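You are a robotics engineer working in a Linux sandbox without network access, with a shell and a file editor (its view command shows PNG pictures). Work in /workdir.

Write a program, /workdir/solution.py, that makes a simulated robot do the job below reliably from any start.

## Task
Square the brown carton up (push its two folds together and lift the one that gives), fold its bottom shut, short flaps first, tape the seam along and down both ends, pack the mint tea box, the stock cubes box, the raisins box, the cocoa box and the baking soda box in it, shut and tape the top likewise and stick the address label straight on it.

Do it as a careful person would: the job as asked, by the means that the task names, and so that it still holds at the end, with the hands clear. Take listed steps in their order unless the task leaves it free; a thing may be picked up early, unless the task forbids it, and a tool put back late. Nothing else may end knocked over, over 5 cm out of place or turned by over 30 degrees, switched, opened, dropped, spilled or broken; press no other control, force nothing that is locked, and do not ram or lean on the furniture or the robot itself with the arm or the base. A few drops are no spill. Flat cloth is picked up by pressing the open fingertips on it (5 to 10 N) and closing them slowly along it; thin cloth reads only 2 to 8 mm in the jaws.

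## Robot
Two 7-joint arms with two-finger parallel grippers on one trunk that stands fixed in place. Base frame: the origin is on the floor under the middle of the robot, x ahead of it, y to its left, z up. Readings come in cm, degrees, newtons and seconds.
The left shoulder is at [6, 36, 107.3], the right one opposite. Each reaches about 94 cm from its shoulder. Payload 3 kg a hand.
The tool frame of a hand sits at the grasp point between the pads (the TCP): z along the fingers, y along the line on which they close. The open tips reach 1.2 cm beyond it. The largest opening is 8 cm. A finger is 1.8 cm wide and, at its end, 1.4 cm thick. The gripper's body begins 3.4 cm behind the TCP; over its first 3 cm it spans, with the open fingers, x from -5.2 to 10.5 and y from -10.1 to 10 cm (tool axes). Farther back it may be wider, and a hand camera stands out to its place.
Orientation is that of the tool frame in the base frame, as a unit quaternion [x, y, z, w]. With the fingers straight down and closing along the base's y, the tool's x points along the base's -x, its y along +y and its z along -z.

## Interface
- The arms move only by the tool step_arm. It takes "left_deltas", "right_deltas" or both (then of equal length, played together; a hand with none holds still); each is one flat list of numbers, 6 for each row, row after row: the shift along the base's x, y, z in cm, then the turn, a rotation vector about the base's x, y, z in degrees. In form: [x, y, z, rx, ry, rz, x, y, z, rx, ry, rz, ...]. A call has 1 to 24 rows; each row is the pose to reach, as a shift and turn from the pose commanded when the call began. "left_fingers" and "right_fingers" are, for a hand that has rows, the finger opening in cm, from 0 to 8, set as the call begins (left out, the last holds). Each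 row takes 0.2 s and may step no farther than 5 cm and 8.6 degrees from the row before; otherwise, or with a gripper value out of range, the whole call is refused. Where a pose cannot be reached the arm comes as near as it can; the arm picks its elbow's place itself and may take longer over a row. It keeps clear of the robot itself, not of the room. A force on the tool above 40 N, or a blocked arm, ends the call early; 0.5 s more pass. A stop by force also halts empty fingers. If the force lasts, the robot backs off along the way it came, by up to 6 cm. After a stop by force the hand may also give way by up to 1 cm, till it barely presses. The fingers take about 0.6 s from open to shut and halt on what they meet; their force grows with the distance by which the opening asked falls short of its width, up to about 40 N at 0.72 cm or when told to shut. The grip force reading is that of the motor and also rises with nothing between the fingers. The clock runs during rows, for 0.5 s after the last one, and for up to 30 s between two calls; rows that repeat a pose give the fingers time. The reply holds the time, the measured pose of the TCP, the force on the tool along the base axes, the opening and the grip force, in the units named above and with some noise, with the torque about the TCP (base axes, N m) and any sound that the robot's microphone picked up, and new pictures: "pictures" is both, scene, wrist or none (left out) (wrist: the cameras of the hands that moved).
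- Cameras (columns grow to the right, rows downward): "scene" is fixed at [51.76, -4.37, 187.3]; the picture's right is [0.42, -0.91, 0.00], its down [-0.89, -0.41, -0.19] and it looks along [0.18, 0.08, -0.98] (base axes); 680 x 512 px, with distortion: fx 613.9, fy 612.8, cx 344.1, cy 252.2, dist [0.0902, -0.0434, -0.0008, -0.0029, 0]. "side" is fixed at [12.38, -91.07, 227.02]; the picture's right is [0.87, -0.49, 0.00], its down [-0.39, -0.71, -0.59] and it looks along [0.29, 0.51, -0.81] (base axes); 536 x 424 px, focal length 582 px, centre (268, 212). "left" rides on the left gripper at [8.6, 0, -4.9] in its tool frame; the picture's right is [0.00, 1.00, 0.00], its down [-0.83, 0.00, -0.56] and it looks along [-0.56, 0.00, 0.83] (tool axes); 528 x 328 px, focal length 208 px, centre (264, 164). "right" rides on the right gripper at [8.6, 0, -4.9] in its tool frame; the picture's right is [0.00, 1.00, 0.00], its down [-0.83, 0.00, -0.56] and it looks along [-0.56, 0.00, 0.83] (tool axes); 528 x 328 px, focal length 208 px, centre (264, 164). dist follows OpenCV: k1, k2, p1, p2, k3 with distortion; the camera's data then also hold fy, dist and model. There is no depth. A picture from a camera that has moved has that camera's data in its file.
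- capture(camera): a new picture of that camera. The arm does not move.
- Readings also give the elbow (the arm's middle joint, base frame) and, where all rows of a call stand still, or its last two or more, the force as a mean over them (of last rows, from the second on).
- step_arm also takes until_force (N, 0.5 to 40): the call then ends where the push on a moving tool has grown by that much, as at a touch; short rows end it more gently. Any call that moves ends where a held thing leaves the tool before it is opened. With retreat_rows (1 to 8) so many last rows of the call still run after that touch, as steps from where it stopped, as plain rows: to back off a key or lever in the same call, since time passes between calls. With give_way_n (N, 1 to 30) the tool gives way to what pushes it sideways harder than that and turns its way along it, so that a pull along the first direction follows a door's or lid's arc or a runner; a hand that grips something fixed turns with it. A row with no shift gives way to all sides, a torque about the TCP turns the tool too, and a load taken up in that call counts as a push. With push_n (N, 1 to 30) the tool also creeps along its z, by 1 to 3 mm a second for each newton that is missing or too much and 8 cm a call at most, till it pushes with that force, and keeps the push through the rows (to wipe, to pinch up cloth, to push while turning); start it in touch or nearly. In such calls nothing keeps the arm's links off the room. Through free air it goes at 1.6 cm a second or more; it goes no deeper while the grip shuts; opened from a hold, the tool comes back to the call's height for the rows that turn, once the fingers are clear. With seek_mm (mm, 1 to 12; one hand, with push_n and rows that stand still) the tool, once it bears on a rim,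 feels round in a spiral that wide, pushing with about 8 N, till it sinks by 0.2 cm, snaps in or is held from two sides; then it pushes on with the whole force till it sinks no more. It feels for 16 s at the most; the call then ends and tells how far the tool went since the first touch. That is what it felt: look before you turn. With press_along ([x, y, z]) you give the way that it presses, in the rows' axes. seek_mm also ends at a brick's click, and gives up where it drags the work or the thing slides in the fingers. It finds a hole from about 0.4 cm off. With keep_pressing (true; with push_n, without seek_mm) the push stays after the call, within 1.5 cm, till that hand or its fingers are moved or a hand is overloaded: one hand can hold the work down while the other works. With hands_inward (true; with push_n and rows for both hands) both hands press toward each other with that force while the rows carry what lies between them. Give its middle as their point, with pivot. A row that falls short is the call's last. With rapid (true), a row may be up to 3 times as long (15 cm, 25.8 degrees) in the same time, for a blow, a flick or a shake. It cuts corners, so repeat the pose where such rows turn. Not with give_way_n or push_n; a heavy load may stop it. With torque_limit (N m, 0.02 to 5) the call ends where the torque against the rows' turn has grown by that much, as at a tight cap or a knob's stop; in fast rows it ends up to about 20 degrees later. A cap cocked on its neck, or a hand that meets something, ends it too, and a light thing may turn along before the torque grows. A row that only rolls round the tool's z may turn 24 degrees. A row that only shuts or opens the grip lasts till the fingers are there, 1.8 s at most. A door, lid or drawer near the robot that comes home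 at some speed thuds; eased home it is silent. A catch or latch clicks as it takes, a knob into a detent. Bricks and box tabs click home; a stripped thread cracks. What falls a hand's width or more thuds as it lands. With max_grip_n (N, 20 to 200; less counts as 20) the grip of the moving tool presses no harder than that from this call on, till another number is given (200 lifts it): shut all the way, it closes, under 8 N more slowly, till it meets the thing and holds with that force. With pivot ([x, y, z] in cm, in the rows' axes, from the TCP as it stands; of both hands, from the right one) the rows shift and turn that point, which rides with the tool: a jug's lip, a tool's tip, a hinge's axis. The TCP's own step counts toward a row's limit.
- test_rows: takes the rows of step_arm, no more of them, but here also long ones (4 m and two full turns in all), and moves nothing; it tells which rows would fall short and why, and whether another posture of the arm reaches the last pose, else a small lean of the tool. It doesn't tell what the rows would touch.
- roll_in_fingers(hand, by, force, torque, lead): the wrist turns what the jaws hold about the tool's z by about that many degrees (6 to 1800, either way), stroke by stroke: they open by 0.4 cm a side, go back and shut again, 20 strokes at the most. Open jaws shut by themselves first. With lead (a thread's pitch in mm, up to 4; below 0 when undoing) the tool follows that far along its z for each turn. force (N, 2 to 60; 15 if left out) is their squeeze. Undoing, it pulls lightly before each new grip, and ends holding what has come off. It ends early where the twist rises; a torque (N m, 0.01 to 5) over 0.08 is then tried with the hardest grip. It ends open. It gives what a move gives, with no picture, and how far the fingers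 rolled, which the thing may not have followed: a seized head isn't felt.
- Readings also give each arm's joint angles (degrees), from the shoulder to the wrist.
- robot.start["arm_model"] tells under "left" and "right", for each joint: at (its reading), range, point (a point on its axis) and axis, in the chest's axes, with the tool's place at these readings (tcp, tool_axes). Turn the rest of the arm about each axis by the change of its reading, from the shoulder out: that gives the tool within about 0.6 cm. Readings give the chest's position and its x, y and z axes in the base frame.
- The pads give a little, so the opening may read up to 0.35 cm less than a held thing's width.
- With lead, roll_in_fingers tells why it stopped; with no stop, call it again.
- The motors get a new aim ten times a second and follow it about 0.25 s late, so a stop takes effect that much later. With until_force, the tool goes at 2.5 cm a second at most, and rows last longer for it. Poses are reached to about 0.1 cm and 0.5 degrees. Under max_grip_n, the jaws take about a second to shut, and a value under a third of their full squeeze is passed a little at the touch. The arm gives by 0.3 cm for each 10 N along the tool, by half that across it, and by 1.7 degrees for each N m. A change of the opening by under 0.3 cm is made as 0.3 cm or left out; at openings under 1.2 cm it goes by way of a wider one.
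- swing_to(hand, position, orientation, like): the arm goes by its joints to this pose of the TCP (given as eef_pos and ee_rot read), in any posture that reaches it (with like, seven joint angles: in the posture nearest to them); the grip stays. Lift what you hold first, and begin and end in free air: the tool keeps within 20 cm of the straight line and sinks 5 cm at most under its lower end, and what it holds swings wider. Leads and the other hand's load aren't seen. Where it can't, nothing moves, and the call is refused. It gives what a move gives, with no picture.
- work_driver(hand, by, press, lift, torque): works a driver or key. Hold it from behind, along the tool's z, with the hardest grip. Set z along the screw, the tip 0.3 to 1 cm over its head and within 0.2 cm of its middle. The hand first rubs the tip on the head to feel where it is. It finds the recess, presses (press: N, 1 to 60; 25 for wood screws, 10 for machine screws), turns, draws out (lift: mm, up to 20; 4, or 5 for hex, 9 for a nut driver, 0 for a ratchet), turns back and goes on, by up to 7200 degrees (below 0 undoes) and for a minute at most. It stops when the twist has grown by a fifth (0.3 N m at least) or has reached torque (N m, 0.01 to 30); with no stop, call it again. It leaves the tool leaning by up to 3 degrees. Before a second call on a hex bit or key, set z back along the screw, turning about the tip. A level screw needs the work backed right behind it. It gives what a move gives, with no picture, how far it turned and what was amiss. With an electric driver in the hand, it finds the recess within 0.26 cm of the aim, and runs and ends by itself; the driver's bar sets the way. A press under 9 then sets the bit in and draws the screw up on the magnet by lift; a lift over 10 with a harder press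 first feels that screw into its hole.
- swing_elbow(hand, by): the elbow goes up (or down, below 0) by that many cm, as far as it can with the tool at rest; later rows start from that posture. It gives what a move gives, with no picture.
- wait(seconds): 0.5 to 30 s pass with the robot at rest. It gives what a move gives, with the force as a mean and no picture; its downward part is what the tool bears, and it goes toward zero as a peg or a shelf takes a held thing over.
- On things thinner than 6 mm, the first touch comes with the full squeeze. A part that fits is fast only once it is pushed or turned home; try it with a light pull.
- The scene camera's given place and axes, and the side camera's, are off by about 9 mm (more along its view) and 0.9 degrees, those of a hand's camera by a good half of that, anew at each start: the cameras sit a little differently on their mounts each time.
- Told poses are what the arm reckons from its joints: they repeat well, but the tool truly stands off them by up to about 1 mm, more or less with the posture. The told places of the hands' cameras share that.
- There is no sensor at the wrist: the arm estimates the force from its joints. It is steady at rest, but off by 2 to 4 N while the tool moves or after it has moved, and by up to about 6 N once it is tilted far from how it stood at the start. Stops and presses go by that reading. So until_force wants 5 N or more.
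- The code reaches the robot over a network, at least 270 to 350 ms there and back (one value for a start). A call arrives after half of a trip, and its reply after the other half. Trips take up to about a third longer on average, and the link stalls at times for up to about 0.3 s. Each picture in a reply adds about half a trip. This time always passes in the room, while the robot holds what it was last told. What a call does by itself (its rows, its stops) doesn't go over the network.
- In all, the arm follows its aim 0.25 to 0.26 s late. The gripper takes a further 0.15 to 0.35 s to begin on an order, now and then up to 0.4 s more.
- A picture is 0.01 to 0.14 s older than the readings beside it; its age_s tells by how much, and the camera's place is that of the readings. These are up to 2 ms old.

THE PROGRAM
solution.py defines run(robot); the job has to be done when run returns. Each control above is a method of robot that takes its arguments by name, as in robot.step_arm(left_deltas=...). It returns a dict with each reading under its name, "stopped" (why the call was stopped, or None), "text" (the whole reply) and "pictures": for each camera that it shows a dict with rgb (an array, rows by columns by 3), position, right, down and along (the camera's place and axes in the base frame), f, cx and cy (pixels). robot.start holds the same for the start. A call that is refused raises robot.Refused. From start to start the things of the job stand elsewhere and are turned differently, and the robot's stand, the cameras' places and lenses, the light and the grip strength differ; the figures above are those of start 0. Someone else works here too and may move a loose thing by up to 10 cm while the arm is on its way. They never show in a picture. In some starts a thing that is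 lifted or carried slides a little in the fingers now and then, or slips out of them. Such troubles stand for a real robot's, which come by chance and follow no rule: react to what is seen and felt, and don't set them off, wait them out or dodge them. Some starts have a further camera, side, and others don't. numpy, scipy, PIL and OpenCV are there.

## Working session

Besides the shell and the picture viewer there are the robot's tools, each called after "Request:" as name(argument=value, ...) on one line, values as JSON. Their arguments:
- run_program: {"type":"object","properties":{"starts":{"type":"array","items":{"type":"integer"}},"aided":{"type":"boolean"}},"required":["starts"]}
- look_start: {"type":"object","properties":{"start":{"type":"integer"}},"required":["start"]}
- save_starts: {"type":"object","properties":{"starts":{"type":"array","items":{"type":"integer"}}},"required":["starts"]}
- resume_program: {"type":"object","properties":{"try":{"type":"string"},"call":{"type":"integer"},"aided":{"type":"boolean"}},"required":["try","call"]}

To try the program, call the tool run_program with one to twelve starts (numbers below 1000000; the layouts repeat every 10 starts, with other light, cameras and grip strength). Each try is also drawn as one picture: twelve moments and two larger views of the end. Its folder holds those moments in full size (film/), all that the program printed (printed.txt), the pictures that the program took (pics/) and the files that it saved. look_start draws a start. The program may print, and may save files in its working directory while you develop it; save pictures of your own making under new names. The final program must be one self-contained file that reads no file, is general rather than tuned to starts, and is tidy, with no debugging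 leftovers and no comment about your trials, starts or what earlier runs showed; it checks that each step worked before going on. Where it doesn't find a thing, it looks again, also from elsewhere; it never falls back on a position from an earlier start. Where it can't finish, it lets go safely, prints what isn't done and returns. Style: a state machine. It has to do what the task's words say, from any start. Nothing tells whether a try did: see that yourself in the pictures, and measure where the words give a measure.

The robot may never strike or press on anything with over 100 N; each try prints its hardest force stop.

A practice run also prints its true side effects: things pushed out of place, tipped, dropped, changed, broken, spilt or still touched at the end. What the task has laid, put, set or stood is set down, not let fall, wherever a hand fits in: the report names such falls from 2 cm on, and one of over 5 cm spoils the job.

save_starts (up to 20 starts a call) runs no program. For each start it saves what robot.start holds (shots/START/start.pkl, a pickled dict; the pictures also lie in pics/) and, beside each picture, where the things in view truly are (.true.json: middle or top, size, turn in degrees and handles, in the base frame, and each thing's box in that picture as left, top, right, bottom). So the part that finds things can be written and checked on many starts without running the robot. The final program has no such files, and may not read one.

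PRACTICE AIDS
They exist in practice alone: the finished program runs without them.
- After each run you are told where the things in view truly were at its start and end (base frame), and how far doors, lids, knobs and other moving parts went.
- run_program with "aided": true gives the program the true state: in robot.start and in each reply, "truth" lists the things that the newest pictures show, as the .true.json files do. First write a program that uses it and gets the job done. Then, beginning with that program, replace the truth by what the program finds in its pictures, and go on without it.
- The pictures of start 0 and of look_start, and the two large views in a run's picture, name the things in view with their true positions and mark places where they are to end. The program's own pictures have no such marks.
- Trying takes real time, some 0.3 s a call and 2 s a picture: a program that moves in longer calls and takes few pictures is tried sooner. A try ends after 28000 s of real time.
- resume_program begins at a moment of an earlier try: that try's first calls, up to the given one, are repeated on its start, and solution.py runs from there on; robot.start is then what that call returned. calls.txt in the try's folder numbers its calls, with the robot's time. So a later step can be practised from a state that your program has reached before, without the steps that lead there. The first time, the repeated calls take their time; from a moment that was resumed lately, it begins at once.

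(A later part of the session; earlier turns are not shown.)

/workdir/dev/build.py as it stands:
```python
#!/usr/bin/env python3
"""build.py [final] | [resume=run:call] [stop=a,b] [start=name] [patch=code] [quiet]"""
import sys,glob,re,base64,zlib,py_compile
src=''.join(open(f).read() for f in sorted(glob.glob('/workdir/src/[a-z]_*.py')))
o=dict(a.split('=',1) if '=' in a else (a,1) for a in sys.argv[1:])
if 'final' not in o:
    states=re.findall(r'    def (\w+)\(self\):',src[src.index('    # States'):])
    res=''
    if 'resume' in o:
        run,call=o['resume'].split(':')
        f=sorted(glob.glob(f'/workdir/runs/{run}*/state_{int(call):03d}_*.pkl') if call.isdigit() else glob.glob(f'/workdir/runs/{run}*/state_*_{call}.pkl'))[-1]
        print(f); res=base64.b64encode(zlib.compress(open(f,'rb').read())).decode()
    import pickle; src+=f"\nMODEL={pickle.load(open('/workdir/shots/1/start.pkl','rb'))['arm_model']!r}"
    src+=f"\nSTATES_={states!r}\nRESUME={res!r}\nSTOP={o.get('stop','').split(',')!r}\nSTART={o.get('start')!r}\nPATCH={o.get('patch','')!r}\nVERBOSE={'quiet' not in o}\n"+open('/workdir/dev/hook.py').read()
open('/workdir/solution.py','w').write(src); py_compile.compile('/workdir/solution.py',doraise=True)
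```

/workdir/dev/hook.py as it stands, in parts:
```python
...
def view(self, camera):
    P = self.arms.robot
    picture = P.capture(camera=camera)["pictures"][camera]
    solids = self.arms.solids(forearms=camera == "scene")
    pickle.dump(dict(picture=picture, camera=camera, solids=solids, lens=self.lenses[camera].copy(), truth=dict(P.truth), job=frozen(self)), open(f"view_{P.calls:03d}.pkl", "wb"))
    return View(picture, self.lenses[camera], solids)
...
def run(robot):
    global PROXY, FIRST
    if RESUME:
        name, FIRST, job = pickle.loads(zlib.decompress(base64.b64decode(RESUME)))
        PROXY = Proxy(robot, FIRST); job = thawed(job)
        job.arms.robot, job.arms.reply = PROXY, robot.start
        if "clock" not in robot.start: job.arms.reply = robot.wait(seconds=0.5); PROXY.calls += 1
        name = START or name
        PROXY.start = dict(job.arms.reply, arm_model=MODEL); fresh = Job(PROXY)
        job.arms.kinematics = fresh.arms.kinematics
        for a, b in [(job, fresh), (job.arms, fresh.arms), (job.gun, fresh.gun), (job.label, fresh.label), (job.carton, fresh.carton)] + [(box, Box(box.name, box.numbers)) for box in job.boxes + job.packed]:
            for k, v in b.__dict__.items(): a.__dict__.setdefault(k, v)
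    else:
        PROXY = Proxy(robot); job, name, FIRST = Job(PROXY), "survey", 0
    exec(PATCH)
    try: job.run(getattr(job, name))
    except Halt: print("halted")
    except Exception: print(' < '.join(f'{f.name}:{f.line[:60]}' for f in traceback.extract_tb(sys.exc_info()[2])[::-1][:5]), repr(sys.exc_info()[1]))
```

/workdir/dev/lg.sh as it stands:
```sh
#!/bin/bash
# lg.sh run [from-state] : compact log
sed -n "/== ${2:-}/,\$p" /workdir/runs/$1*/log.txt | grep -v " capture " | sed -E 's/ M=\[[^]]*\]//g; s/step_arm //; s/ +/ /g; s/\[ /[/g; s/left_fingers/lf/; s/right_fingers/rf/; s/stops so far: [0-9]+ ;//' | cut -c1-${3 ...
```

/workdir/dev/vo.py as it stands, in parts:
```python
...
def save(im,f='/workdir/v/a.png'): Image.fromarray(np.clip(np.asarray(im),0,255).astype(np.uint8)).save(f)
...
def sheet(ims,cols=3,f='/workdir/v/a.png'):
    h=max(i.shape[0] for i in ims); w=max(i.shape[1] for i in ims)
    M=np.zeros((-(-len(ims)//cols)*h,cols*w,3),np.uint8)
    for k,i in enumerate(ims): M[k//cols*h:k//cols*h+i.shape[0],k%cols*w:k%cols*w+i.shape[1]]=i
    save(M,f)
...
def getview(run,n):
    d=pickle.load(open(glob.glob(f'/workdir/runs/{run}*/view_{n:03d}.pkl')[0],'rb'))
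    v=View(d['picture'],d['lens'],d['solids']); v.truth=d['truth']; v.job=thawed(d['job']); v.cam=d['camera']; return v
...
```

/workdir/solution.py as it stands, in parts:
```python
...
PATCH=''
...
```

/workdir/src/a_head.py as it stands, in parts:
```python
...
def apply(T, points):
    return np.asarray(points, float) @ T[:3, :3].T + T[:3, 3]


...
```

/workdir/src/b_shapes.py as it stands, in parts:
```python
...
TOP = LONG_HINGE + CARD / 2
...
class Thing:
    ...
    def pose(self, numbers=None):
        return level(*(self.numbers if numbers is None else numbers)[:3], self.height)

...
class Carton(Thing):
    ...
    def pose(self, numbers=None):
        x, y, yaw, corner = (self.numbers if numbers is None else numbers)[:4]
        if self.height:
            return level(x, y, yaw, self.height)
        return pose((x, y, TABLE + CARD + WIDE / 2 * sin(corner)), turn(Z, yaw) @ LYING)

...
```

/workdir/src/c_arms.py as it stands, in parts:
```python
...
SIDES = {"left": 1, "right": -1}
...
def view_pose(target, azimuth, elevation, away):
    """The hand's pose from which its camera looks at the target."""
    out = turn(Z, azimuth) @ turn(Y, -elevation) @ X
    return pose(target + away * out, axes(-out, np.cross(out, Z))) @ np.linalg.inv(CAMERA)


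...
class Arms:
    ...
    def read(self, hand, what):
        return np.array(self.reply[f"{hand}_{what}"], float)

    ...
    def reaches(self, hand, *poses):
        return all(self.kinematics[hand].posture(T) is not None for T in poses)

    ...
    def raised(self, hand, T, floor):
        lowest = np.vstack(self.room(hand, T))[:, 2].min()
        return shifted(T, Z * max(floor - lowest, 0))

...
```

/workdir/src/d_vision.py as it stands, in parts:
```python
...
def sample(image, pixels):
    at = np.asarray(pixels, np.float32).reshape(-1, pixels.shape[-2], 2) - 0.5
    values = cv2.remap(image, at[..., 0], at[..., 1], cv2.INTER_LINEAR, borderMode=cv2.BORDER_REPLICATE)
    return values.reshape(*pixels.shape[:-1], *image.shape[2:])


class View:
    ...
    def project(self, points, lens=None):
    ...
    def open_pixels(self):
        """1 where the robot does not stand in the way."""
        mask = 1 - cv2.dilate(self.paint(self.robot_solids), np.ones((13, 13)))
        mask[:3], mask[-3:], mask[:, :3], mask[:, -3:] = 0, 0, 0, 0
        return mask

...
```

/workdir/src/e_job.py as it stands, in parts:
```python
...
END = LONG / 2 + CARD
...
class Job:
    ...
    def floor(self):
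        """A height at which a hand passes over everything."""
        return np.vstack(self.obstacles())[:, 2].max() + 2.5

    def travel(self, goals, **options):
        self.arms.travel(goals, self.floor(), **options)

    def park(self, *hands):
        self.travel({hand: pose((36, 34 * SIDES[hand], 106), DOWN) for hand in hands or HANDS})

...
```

Request:
resume_program(try="runs/043_start1", call=288, aided=true)

```text
start 1: the program ran to its end; ended at 792 s after 58 calls; force stops 0; side effects: none; picture: runs/044_start1/film.png
truly, at the start (base frame, cm): brown carton middle [71.0, 15.5, 74.2], turned -90.0 degrees; mint tea box middle [83.2, 30.3, 76.0], turned 168.0 degrees; brown carton inside top [66.5, 15.5, 81.8], turned -90.0 degrees; stock cubes box middle [59.7, 45.1, 75.3], turned 111.0 degrees; raisins box middle [69.4, 36.4, 75.6], turned 167.0 degrees; cocoa box middle [82.6, 39.1, 76.0], turned 175.0 degrees; baking soda box middle [89.3, 21.3, 75.5], turned -49.0 degrees; address label middle [74.1, -33.5, 81.5], turned -95.0 degrees; brown carton back bottom flap middle [62.1, 0.5, 75.1], turned to 0.0 degrees (shut 90.0, open 0.0); green tape gun middle [70.5, -17.2, 76.9], turned -7.0 degrees; brown carton left bottom flap middle [62.5, 19.0, 74.8], turned to 0.0 degrees (shut 90.0, open 0.0); brown carton back wall middle [71.0, 0.5, 75.1], turned to 178.0 degrees (shut 90.0, open 0.0); brown carton front bottom flap middle [62.1, 15.5, 74.2], turned to 0.0 degrees (shut 90.0, open 0.0); brown carton left wall middle [71.0, 19.0, 74.8], turned to 2.0 degrees (shut 90.0, open 0.0); label feeder middle [76.7, -33.7, 77.7], turned -95.0 degrees; brown carton back top flap middle [79.9, 0.5, 75.1], turned to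 0.0 degrees (shut 90.0, open 0.0)
truly, at the end (base frame, cm): brown carton middle [66.6, 10.9, 79.2], turned -17.0 degrees; stock cubes box middle [63.6, 0.5, 75.8], turned 163.0 degrees; raisins box middle [63.5, -0.1, 78.7], turned -17.0 degrees; cocoa box middle [65.4, 6.2, 80.5], turned 163.0 degrees; baking soda box middle [63.6, 0.3, 81.8], turned -17.0 degrees; address label middle [65.6, 6.9, 84.5], turned -107.0 degrees; brown carton front top flap middle [65.5, 7.3, 84.3], turned to 90.4 degrees (shut 90.0, open 0.0); brown carton back top flap middle [63.6, -0.2, 84.3], turned to 90.2 degrees (shut 90.0, open 0.0); brown carton left top flap middle [57.5, 5.7, 83.6], turned to 94.8 degrees (shut 90.0, open 0.0); brown carton back wall middle [62.5, -3.9, 79.2], turned to 91.4 degrees (shut 90.0, open 0.0); brown carton left wall middle [53.9, 6.7, 79.2], turned to 88.6 degrees (shut 90.0, open 0.0); brown carton right top flap middle [71.6, 1.3, 83.8], turned to 91.3 degrees (shut 90.0, open 0.0); brown carton left bottom flap middle [57.5, 5.7, 74.5], turned to 89.7 degrees (shut 90.0, open 0.0); brown carton right wall middle [75.3, 0.3, 79.2], turned to 88.6 degrees (shut 90.0, open 0.0); green tape gun middle [70.7, -17.1, 76.9], turned -6.0 degrees; brown carton right bottom flap middle [71.6, 1.3, 74.5], turned to 89.7 degrees (shut 90.0, open 0.0)
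truly, parts that move: brown carton back bottom flap turns from 90 (shut) to 0 (open) degrees: 0 at the start, 0 to 90 on the way, 90 at the end; brown carton left bottom flap turns from 90 (shut) to 0 (open) degrees: 0 at the start, 0 to 90 on the way, 89.7 at the end; brown carton back wall turns from 90 (shut) to 0 (open) degrees: 178 at the start, 91.4 to 178 on the way, 91.4 at the end; brown carton front bottom flap turns from 90 (shut) to 0 (open) degrees: 0 at the start, 0 to 90.3 on the way, 90 at the end; brown carton left wall turns from 90 (shut) to 0 (open) degrees: 2 at the start, 2 to 88.6 on the way, 88.6 at the end; brown carton back top flap turns from 90 (shut) to 0 (open) degrees: 0 at the start, -44.4 to 90.4 on the way, 90.2 at the end; brown carton front top flap turns from 90 (shut) to 0 (open) degrees: -44.9 at the start, -45 to 90.5 on the way, 90.4 at the end; brown carton left top flap turns from 90 (shut) to 0 (open) degrees: -21.1 at the start, -21.1 to 157 on the way, 94.8 at the end
take_gun #294 t=674 [ 64.4   3.5 -16.9  91.4  53.5  94.8  52.5  95. ]
tape #314 t=732 [ 64.4   3.5 -16.9  91.4  90.   90.   90.   90. ]
return_gun #324 t=751 [ 64.4   3.5 -16.7  91.1  90.4  90.   90.1  90. ]
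take_label #331 t=767 [ 64.4   3.5 -16.7  91.1  90.4  90.   90.1  90. ]
lay_label #346 t=791 [ 64.4   3.5 -16.7  91.2  90.4  90.   90.1  90. ]
```

```bash
cd /workdir; dev/lg.sh 044 tape 200 | sed -E 's/ t=[0-9.]+//; s/ q=\[[^]]*\]//g; s/ \(right hand\): the force on the tool changed.*/ TOUCH/' | grep -v "^ carton" | head -48; cd dev; cat > sh.py <<'E'
exec(open('/workdir/dev/vo.py').read())
run=sys.argv[1]; ns=sorted(int(f[-7:-4]) for f in glob.glob(f'/workdir/runs/{run}*/view_*.pkl'))
a=sys.argv[2]
ns=[n for n in ns if int(a.split('-')[0])<=n<=int(a.split('-')[1])] if '-' in a else [int(n) for n in a.split(',')]
k=float(sys.argv[3]) if len(sys.argv)>3 else 0.75
vs=[getview(run,n) for n in ns]; print([(n,v.cam) for n,v in zip(ns,vs)])
sheet([cv2.resize(np.clip(v.rgb if v.cam!='scene' else v.rgb[90:418,80:608],0,255).astype(np.uint8),None,fx=k,fy=k,interpolation=cv2.INTER_AREA if k<1 else cv2.INTER_CUBIC) for v in vs],cols=int(sys.argv[4]) if len(sys.argv)>4 else 3)
E
python3 sh.py 044 326-346
```

```text
== tape
#295 |r n=24 p=[80.4 -4.8 111.3] F=[-1.8 1.4 -1.9] o=2.18 
#296 |r n=6 p=[83.2 -2.2 106.3] F=[-2.7 1.1 -0.3] o=2.18 
 fit carton 1 views [64.4 3.5 -16.9 91.4 53.5 94.8 52.5 95. ] -> [64.4 3.6 -16.9 91.5 53.5 94.8 52.5 95. ] 1.00
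#298 lf=4.0 |l n=10 p=[56.3 6. 92.9] F=[2.1 0.8 -0.1] o=3.99 
#299 |l n=10 p=[56.3 6. 85.9] F=[1.1 1.7 9.7] o=3.86 
#300 |r n=5 p=[82.2 -1.9 96.9] F=[-1.6 1.9 1. ] o=2.18 
#301 |r n=5 p=[80. -1.2 96.8] F=[-0.4 1.7 -1.8] o=2.18 
#302 |r n=8 p=[78.8 -0.9 96.8] F=[4.1 0.1 -2. ] o=2.23 heard: rip
#303 |r n=12 p=[78.7 -0.8 102.4] F=[0.5 0.9 0.4] o=2.23 heard: snap, rip, rip
#304 |r n=22 p=[69.3 2.1 103.7] F=[1.1 1.1 7.3] o=2.21 heard: rip, rip
#305 |l n=20 p=[71.6 6.8 88. ] F=[1.9 0.5 0. ] o=3.99 
#306 swing_elbow hand=left by=25 |l n=0 p=[71.6 6.8 88. ] F=[1.4 1.4 -0.5] o=3.99 left hand out of reach, approached as far as the arm can: row 1
#307 |l n=6 p=[71.6 6.8 85.9] F=[-1.9 3.5 15.1] o=3.99 
#308 |r n=19 p=[56.9 5.8 103.3] F=[-1.6 1.6 2. ] o=2.18 heard: rip, rip, rip
#309 |r n=15 p=[35.1 12.4 89.8] F=[-1.5 1.6 0.5] o=2.21 
#310 |r n=6 p=[36.4 12.1 89.9] F=[-9.8 3.1 0.5] o=2.21 heard: rip
#311 |r n=11 p=[36.4 12.1 84.9] F=[-9.8 4.4 2.3] o=2.21 heard: rip, snap, rip
#312 |r n=8 p=[45.3 9.4 95.2] F=[-6.6 4.1 0.8] o=2.23 heard: rip, snap
#313 |r n=6 p=[35.8 12.2 95.1] F=[-1.2 1.9 0.9] o=2.23 
#314 |l n=7 p=[76.8 24. 94. ] F=[2.5 0.2 -0.9] o=3.99 
== return_gun
#315 |r n=24 p=[66.8 -18.5 86.3] F=[-1. -0.2 -3. ] o=2.21 
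#316 |r n=1 p=[66.7 -18.4 82.8] F=[-0.9 -0.3 -2. ] o=2.21 
#317 |r n=3 p=[66.8 -18.5 78.4] F=[-1.6 -1.3 -3.9] o=2.21 
#318 until_force=7 |r n=12 p=[66.8 -18.5 76.9] F=[0.5 0.4 -2. ] o=2.18 stopped in row 11 TOUCH
#319 rf=5.0 |r n=4 p=[66.8 -18.4 76.9] F=[-0.3 0.8 0.4] o=5.0 
#320 |r n=3 p=[66.8 -18.5 81.9] F=[0.3 -0.1 -0.4] o=5.0 
#321 |l n=11 p=[60.4 20.4 100.6] F=[2.5 -0.6 -2.1] o=3.99 |r n=11 p=[51.8 -8.2 100.5] F=[-0.3 -1.1 0.4] o=5.0 
 fit carton 3 views [64.4 3.5 -16.9 91.4 90. 90. 90. 90. ] -> [64.4 3.5 -16.7 91.1 90.4 90. 90.1 90. ] 0.85
== take_label
#325 rf=3.0 |r n=10 p=[65.6 -32.7 88.5] F=[-2.9 0.8 -1.7] o=2.98 
 fit label 1 views [74. -33.4 -5.1] -> [73.9 -33.7 -4.8] 0.97
#327 |r n=10 p=[69. -33.2 82.5] F=[-3.1 -0.2 -0.6] o=2.98 
#328 rf=0.0 |r n=4 p=[68.9 -33.2 83.1] F=[-7.1 -2.3 8.6] o=0.59 
#329 |r n=10 p=[69. -33.3 87.4] F=[-1.6 -1.7 -2.4] o=0.04 
#330 |r n=10 p=[65.4 -33. 96.4] F=[-0.6 -0.7 -1. ] o=0.04 
== lay_label
#332 |l n=1 p=[60.4 23.9 100.6] F=[1.3 -0.2 -1.9] o=3.99 |r n=1 p=[65.4 -33. 96.4] F=[-1.7 -0.8 -0.7] o=0.04 
#333 |r n=12 p=[60.9 8.1 97.3] F=[-2.3 -0.8 -2.3] o=0.04 
 fit carton 1 views [64.4 3.5 -16.7 91.1 90.4 90. 90.1 90. ] -> [64.4 3.5 -16.7 91.1 90.4 90. 90.1 90. ] 0.90
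#337 |r n=24 p=[61.4 8. 88. ] F=[-1.4 -0.6 -1.3] o=0.04 
#338 |r n=3 p=[61.3 8. 87.5] F=[-0.1 -1.7 -0.6] o=0.04 
#340 rf=2.0 |r n=4 p=[61.2 8. 87.5] F=[-1.8 -1.4 -0.3] o=2.04 
#341 |r n=11 p=[56.3 9.5 88.2] F=[-1.5 -1.4 0.4] o=2.04 
#342 |r n=4 p=[51.5 10.9 93.3] F=[0.4 -0.8 -0.5] o=2.04 
#343 |l n=9 p=[60.4 20.2 100.6] F=[2.3 -0.4 -0.5] o=3.99 |r n=9 p=[51.9 -8.3 100.6] F=[-2. 2.3 0.3] o=2.04 
 fit carton 3 views [64.4 3.5 -16.7 91.1 90.4 90. 90.1 90. ] -> [64.4 3.5 -16.7 91.2 90.4 90. 90.1 90. ] 0.80
[(326, 'right'), (331, 'right'), (334, 'scene'), (335, 'left'), (336, 'right'), (339, 'left'), (344, 'left'), (345, 'right'), (346, 'scene')]
```

View /workdir/v/a.png

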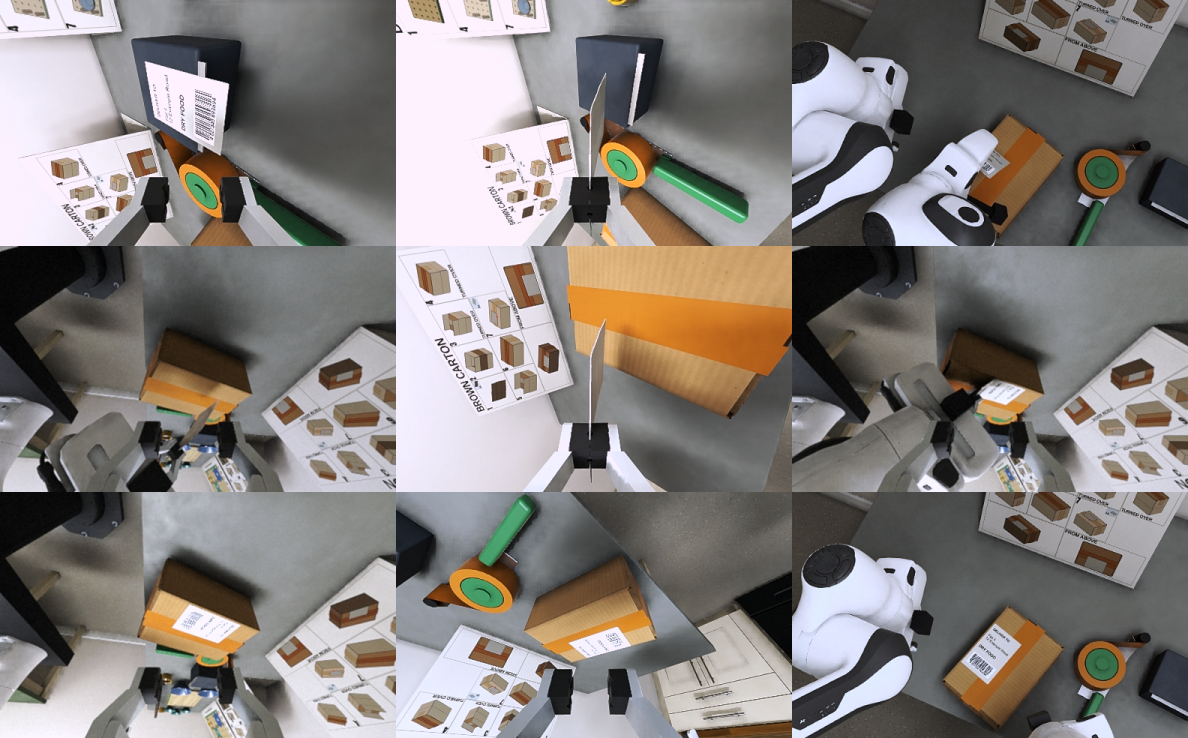

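```bash
cd /workdir/dev; python3 - <<'E'
s=open('hook.py').read()
s=s.replace('''    exec(PATCH)
    try: job.run(getattr(job, name))
''','''    try:
        exec(PATCH, globals() | dict(job=job))
        job.run(getattr(job, name))
''')
open('hook.py','w').write(s)
s=open('build.py').read()
s=s.replace("if 'final' not in o:","if o.get('patch','').startswith('@'): o['patch']=open(o['patch'][1:]).read()\nif 'final' not in o:")
open('build.py','w').write(s)
E
cat > p1.py <<'E'
C=job.carton.pose()
for hand,tgt,st in (("left",(-11,0,0),(180+17,25,20)),("right",(11,0,0),(60,40,19)),("right",(11,0,0),(45,55,19))):
    job.park()
    T=view_pose(apply(C,tgt),SIDES[hand]*st[0] if hand=="right" else 163,st[1],st[2])
    print(hand,T[:3,3],job.arms.reaches(hand,T))
    if job.arms.reaches(hand,T):
        job.travel({hand:T}); job.view(hand)
raise Halt
E
./build.py resume=044:331 patch=@p1.py
```

```text
/workdir/runs/044_start1/state_331_lay_label.pkl
```

Request:
resume_program(try="runs/044_start1", call=346)

```text
start 1: the program ran to its end; ended at 827 s after 14 calls; force stops 0; side effects: none; picture: runs/045_start1/film.png
truly, at the start (base frame, cm): brown carton middle [71.0, 15.5, 74.2], turned -90.0 degrees; mint tea box middle [83.2, 30.3, 76.0], turned 168.0 degrees; brown carton inside top [66.5, 15.5, 81.8], turned -90.0 degrees; stock cubes box middle [59.7, 45.1, 75.3], turned 111.0 degrees; raisins box middle [69.4, 36.4, 75.6], turned 167.0 degrees; cocoa box middle [82.6, 39.1, 76.0], turned 175.0 degrees; baking soda box middle [89.3, 21.3, 75.5], turned -49.0 degrees; address label middle [74.1, -33.5, 81.5], turned -95.0 degrees; brown carton back bottom flap middle [62.1, 0.5, 75.1], turned to 0.0 degrees (shut 90.0, open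 0.0); green tape gun middle [70.5, -17.2, 76.9], turned -7.0 degrees; brown carton left bottom flap middle [62.5, 19.0, 74.8], turned to 0.0 degrees (shut 90.0, open 0.0); brown carton back wall middle [71.0, 0.5, 75.1], turned to 178.0 degrees (shut 90.0, open 0.0); brown carton front bottom flap middle [62.1, 15.5, 74.2], turned to 0.0 degrees (shut 90.0, open 0.0); brown carton left wall middle [71.0, 19.0, 74.8], turned to 2.0 degrees (shut 90.0, open 0.0); label feeder middle [76.7, -33.7, 77.7], turned -95.0 degrees; brown carton back top flap middle [79.9, 0.5, 75.1], turned to 0.0 degrees (shut 90.0, open 0.0)
truly, at the end (base frame, cm): brown carton middle [66.6, 10.9, 79.2], turned -17.0 degrees; address label middle [65.6, 6.9, 84.5], turned -107.0 degrees; brown carton right top flap middle [71.6, 1.3, 83.8], turned to 91.3 degrees (shut 90.0, open 0.0); brown carton right wall middle [75.3, 0.3, 79.2], turned to 88.6 degrees (shut 90.0, open 0.0); brown carton back top flap middle [63.6, -0.2, 84.3], turned to 90.2 degrees (shut 90.0, open 0.0); brown carton front top flap middle [65.5, 7.3, 84.3], turned to 90.4 degrees (shut 90.0, open 0.0); brown carton back wall middle [62.5, -3.9, 79.2], turned to 91.4 degrees (shut 90.0, open 0.0); green tape gun middle [70.7, -17.1, 76.9], turned -6.0 degrees; brown carton front bottom flap middle [65.5, 7.3, 74.2], turned to 90.0 degrees (shut 90.0, open 0.0); brown carton left top flap middle [57.5, 5.7, 83.6], turned to 94.8 degrees (shut 90.0, open 0.0); brown carton left bottom flap middle [57.5, 5.7, 74.5], turned to 89.7 degrees (shut 90.0, open 0.0); brown carton left wall middle [53.9, 6.7, 79.2], turned to 88.6 degrees (shut 90.0, open 0.0); leaflet middle [106.3, 3.2, 87.3], turned -89.0 degrees; label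 feeder middle [76.7, -33.7, 77.7], turned -95.0 degrees
truly, parts that move: brown carton back bottom flap turns from 90 (shut) to 0 (open) degrees: 0 at the start, 0 to 0 on the way, 0 at the end; brown carton left bottom flap turns from 90 (shut) to 0 (open) degrees: 0 at the start, 0 to 89.7 on the way, 89.7 at the end; brown carton back wall turns from 90 (shut) to 0 (open) degrees: 178 at the start, 91.4 to 178 on the way, 91.4 at the end; brown carton front bottom flap turns from 90 (shut) to 0 (open) degrees: 0 at the start, 0 to 90 on the way, 90 at the end; brown carton left wall turns from 90 (shut) to 0 (open) degrees: 2 at the start, 2 to 88.6 on the way, 88.6 at the end; brown carton back top flap turns from 90 (shut) to 0 (open) degrees: 0 at the start, 0 to 90.4 on the way, 90.2 at the end; brown carton front top flap turns from 90 (shut) to 0 (open) degrees: 51.1 at the start, 51.1 to 90.5 on the way, 90.4 at the end; brown carton left top flap turns from 90 (shut) to 0 (open) degrees: 94.8 at the start, 94.8 to 94.8 on the way, 94.8 at the end
left [46.   9.  87.9] True
right [77.4 -4.  89. ] True
right [76.5 -1.3 90. ] True
halted
```

```bash
cd /workdir/dev; python3 sh.py 045 300-400 1.0 2
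```

```text
[(334, 'left'), (342, 'right'), (345, 'right')]
```

View /workdir/v/a.png

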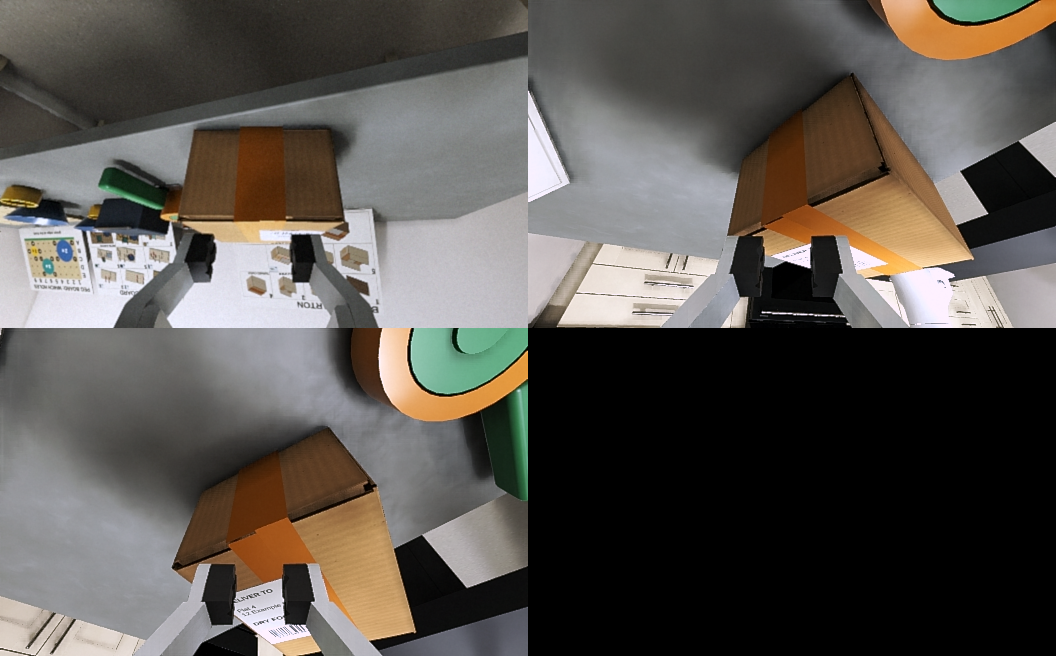

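```bash
cd /workdir/dev; cat > p1.py <<'E'
C=job.carton.pose()
job.park()
for sts in (dict(left=((-11,0,3),163,40,22),right=((11,0,3),50,45,21)),dict(left=((-7,0,3),150,45,26),right=((7,0,3),40,60,24))):
    G={hand:view_pose(apply(C,s[0]),SIDES[hand]*s[1],s[2],s[3]) for hand,s in sts.items()}
    G={h:job.arms.raised(h,T,job.floor()) for h,T in G.items() if job.arms.reaches(h,T)}
    job.travel(G); print({h:T[:3,3] for h,T in G.items()})
    for h in G: job.view(h)
raise Halt
E
./build.py resume=041:141 patch=@p1.py
```

```text
/workdir/runs/041_start1/state_141_turn_over.pkl
```

Request:
resume_program(try="runs/041_start1", call=141)

```text
start 1: the program ran to its end; ended at 342 s after 6 calls; force stops 0; side effects: none; picture: runs/046_start1/film.png
truly, at the start (base frame, cm): brown carton middle [71.0, 15.5, 74.2], turned -90.0 degrees; mint tea box middle [83.2, 30.3, 76.0], turned 168.0 degrees; brown carton inside top [66.5, 15.5, 81.8], turned -90.0 degrees; stock cubes box middle [59.7, 45.1, 75.3], turned 111.0 degrees; raisins box middle [69.4, 36.4, 75.6], turned 167.0 degrees; cocoa box middle [82.6, 39.1, 76.0], turned 175.0 degrees; baking soda box middle [89.3, 21.3, 75.5], turned -49.0 degrees; address label middle [74.1, -33.5, 81.5], turned -95.0 degrees; brown carton back bottom flap middle [62.1, 0.5, 75.1], turned to 0.0 degrees (shut 90.0, open 0.0); green tape gun middle [70.5, -17.2, 76.9], turned -7.0 degrees; brown carton left bottom flap middle [62.5, 19.0, 74.8], turned to 0.0 degrees (shut 90.0, open 0.0); brown carton back wall middle [71.0, 0.5, 75.1], turned to 178.0 degrees (shut 90.0, open 0.0); brown carton front bottom flap middle [62.1, 15.5, 74.2], turned to 0.0 degrees (shut 90.0, open 0.0); brown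 carton left wall middle [71.0, 19.0, 74.8], turned to 2.0 degrees (shut 90.0, open 0.0); label feeder middle [76.7, -33.7, 77.7], turned -95.0 degrees; brown carton back top flap middle [79.9, 0.5, 75.1], turned to 0.0 degrees (shut 90.0, open 0.0)
truly, at the end (base frame, cm): brown carton middle [67.0, 11.1, 86.6], turned 164.0 degrees; mint tea box middle [73.2, 42.3, 76.0], turned 0.0 degrees; brown carton inside top [64.9, 3.7, 91.1], turned 164.0 degrees; stock cubes box middle [59.7, 45.1, 75.3], turned 111.0 degrees; raisins box middle [57.2, 36.6, 75.6], turned 180.0 degrees; cocoa box middle [82.6, 39.1, 76.0], turned 175.0 degrees; baking soda box middle [89.3, 21.3, 75.5], turned -49.0 degrees; address label middle [74.1, -33.5, 81.5], turned -95.0 degrees; brown carton left bottom flap middle [71.9, 1.8, 91.1], turned to 93.6 degrees (shut 90.0, open 0.0); brown carton right bottom flap middle [57.6, 5.7, 91.2], turned to 91.8 degrees (shut 90.0, open 0.0); brown carton back bottom flap middle [63.5, 0.1, 91.7], turned to 90.3 degrees (shut 90.0, open 0.0); brown carton front bottom flap middle [66.0, 7.4, 91.7], turned to 90.5 degrees (shut 90.0, open 0.0); brown carton left wall middle [75.5, 0.6, 86.6], turned to 88.6 degrees (shut 90.0, open 0.0); brown carton right wall middle [54.0, 6.8, 86.6], turned to 88.6 degrees (shut 90.0, open 0.0); brown carton back wall middle [62.5, -3.6, 86.6], turned to 91.4 degrees (shut 90.0, open 0.0); brown carton left top flap middle [75.5, 0.6, 78.2], turned to 0.0 degrees (shut 90.0, open 0.0)
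truly, parts that move: brown carton back bottom flap turns from 90 (shut) to 0 (open) degrees: 0 at the start, 0 to 90.3 on the way, 90.3 at the end; brown carton left bottom flap turns from 90 (shut) to 0 (open) degrees: 0 at the start, 0 to 93.6 on the way, 93.6 at the end; brown carton back wall turns from 90 (shut) to 0 (open) degrees: 178 at the start, 91.4 to 178 on the way, 91.4 at the end; brown carton front bottom flap turns from 90 (shut) to 0 (open) degrees: 0 at the start, 0 to 90.5 on the way, 90.5 at the end; brown carton left wall turns from 90 (shut) to 0 (open) degrees: 2 at the start, 2 to 88.6 on the way, 88.6 at the end; brown carton back top flap turns from 90 (shut) to 0 (open) degrees: 0 at the start, 0 to 1.1 on the way, 1.1 at the end; brown carton right bottom flap turns from 90 (shut) to 0 (open) degrees: 91.8 at the start, 91.8 to 91.8 on the way, 91.8 at the end; brown carton right wall turns from 90 (shut) to 0 (open) degrees: 88.6 at the start, 88.6 to 88.6 on the way, 88.6 at the end
{'left': array([ 47.2,   9.1, 101.4])}
{'left': array([ 50.2,  10.3, 104.8]), 'right': array([ 74.3,  -0.6, 104.9])}
halted
```

```bash
cd /workdir/dev; python3 sh.py 046 100-400 1.0 2
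```

```text
[(144, 'left'), (146, 'left'), (147, 'right')]
```

View /workdir/v/a.png

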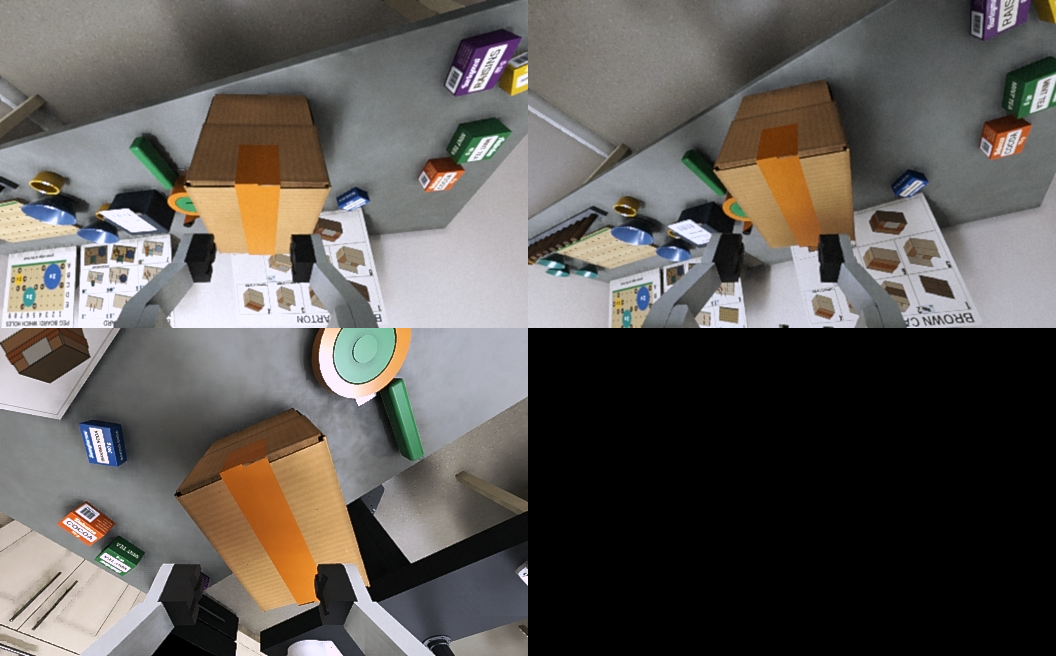

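```bash
cd /workdir/dev; cat > t9.py <<'E'
exec(open('vo.py').read())
np.set_printoptions(precision=1,linewidth=220)
for run,ns in (('046',(144,146,147)),('045',(334,342,345))):
  for n in ns:
    v=getview(run,n); C=v.job.carton.pose()
    sat=np.log((v.rgb[...,0]+8)/(v.rgb[...,2]+8)).astype(np.float32)
    print(run,n)
    for name,pts,normal in (('near',[(-END,0,TOP-d) for d in np.arange(0.5,9,0.5)],-X),('top',[(x,0,TOP) for x in np.arange(-10,10.1,2)],Z),('far',[(END,0,TOP-d) for d in np.arange(0.5,9,0.5)],X)):
        P=np.array(pts)[:,None]+np.outer([-4.8,-4,-1,0,1,4,4.8],Y)
        W=apply(C,P); px=v.project(W)
        e=v.told[:3,3]-W[:,3]; facing=(e@(C[:3,:3]@normal))/np.linalg.norm(e,axis=1)
        if facing.mean()<0.05: continue
        s=sample(sat,px); ok=sample(v.open_pixels(),px).min(1)>0.5
        print('  ',name,round(facing.mean(),2),np.where(ok,np.median(s[:,2:5],1)-np.median(s[:,[0,1,5,6]],1),np.nan), 'card',np.median(s[:,[0,1,5,6]]).round(2))
E
python3 t9.py
```

```text
046 144
   near 0.71 [ 1.   1.   1.   0.9  0.9  1.   0.9  0.9  1.   1.   0.9  0.6  0.   0.  -0.   0.  -0. ] card 0.68
   top 0.4 [0.8 0.8 0.8 0.7 0.7 nan nan nan nan nan nan] card 0.52
046 146
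   near 0.55 [ 1.   1.2  1.1  1.2  1.1  1.1  1.1  1.   1.2  1.1  1.1  0.6  0.   0.   0.   0.  -0. ] card 0.69
   top 0.55 [1.  1.  0.9 0.8 0.7 0.7 0.6 0.5 nan nan nan] card 0.63
046 147
   top 0.71 [nan nan nan nan 1.  1.  0.9 0.9 0.9 0.9 0.9] card 0.67
   far 0.27 [ 0.5  1.   0.6  0.5  0.5  0.5  0.5  0.4  0.4  0.4  0.4  0.4  0.2  0.1 -0.  -0.  -0. ] card 0.74
045 334
   near 0.91 [1.  1.  0.8 0.9 1.  1.  0.9 0.8 1.  0.9 0.9 0.9 0.9 0.9 0.8 0.8 0.8] card 0.71
   top 0.11 [0.1 nan nan nan nan nan nan nan nan nan 0.1] card 0.27
045 342
   top 0.29 [nan nan nan nan nan nan nan nan nan nan nan] card 0.43
   far 0.56 [nan nan 0.7 0.7 0.7 0.7 0.8 0.7 0.8 0.8 0.8 0.8 0.8 0.8 0.8 0.8 0.8] card 0.75
045 345
   top 0.45 [nan nan nan nan nan nan nan nan nan nan nan] card 0.5
   far 0.52 [1.3 0.9 0.9 0.9 0.9 0.8 0.9 0.8 0.8 0.8 0.8 0.8 0.8 0.8 0.8 0.8 0.7] card 0.78
```

```bash
cd /workdir/dev; python3 - <<'E'
from PIL import Image
im=Image.open('/workdir/runs/044_start1/film.png'); print(im.size)
w,h=im.size
im.crop((0,int(h*0.58),w,h)).save('/workdir/v/a.png')
E
```

```text
(1280, 1000)
```

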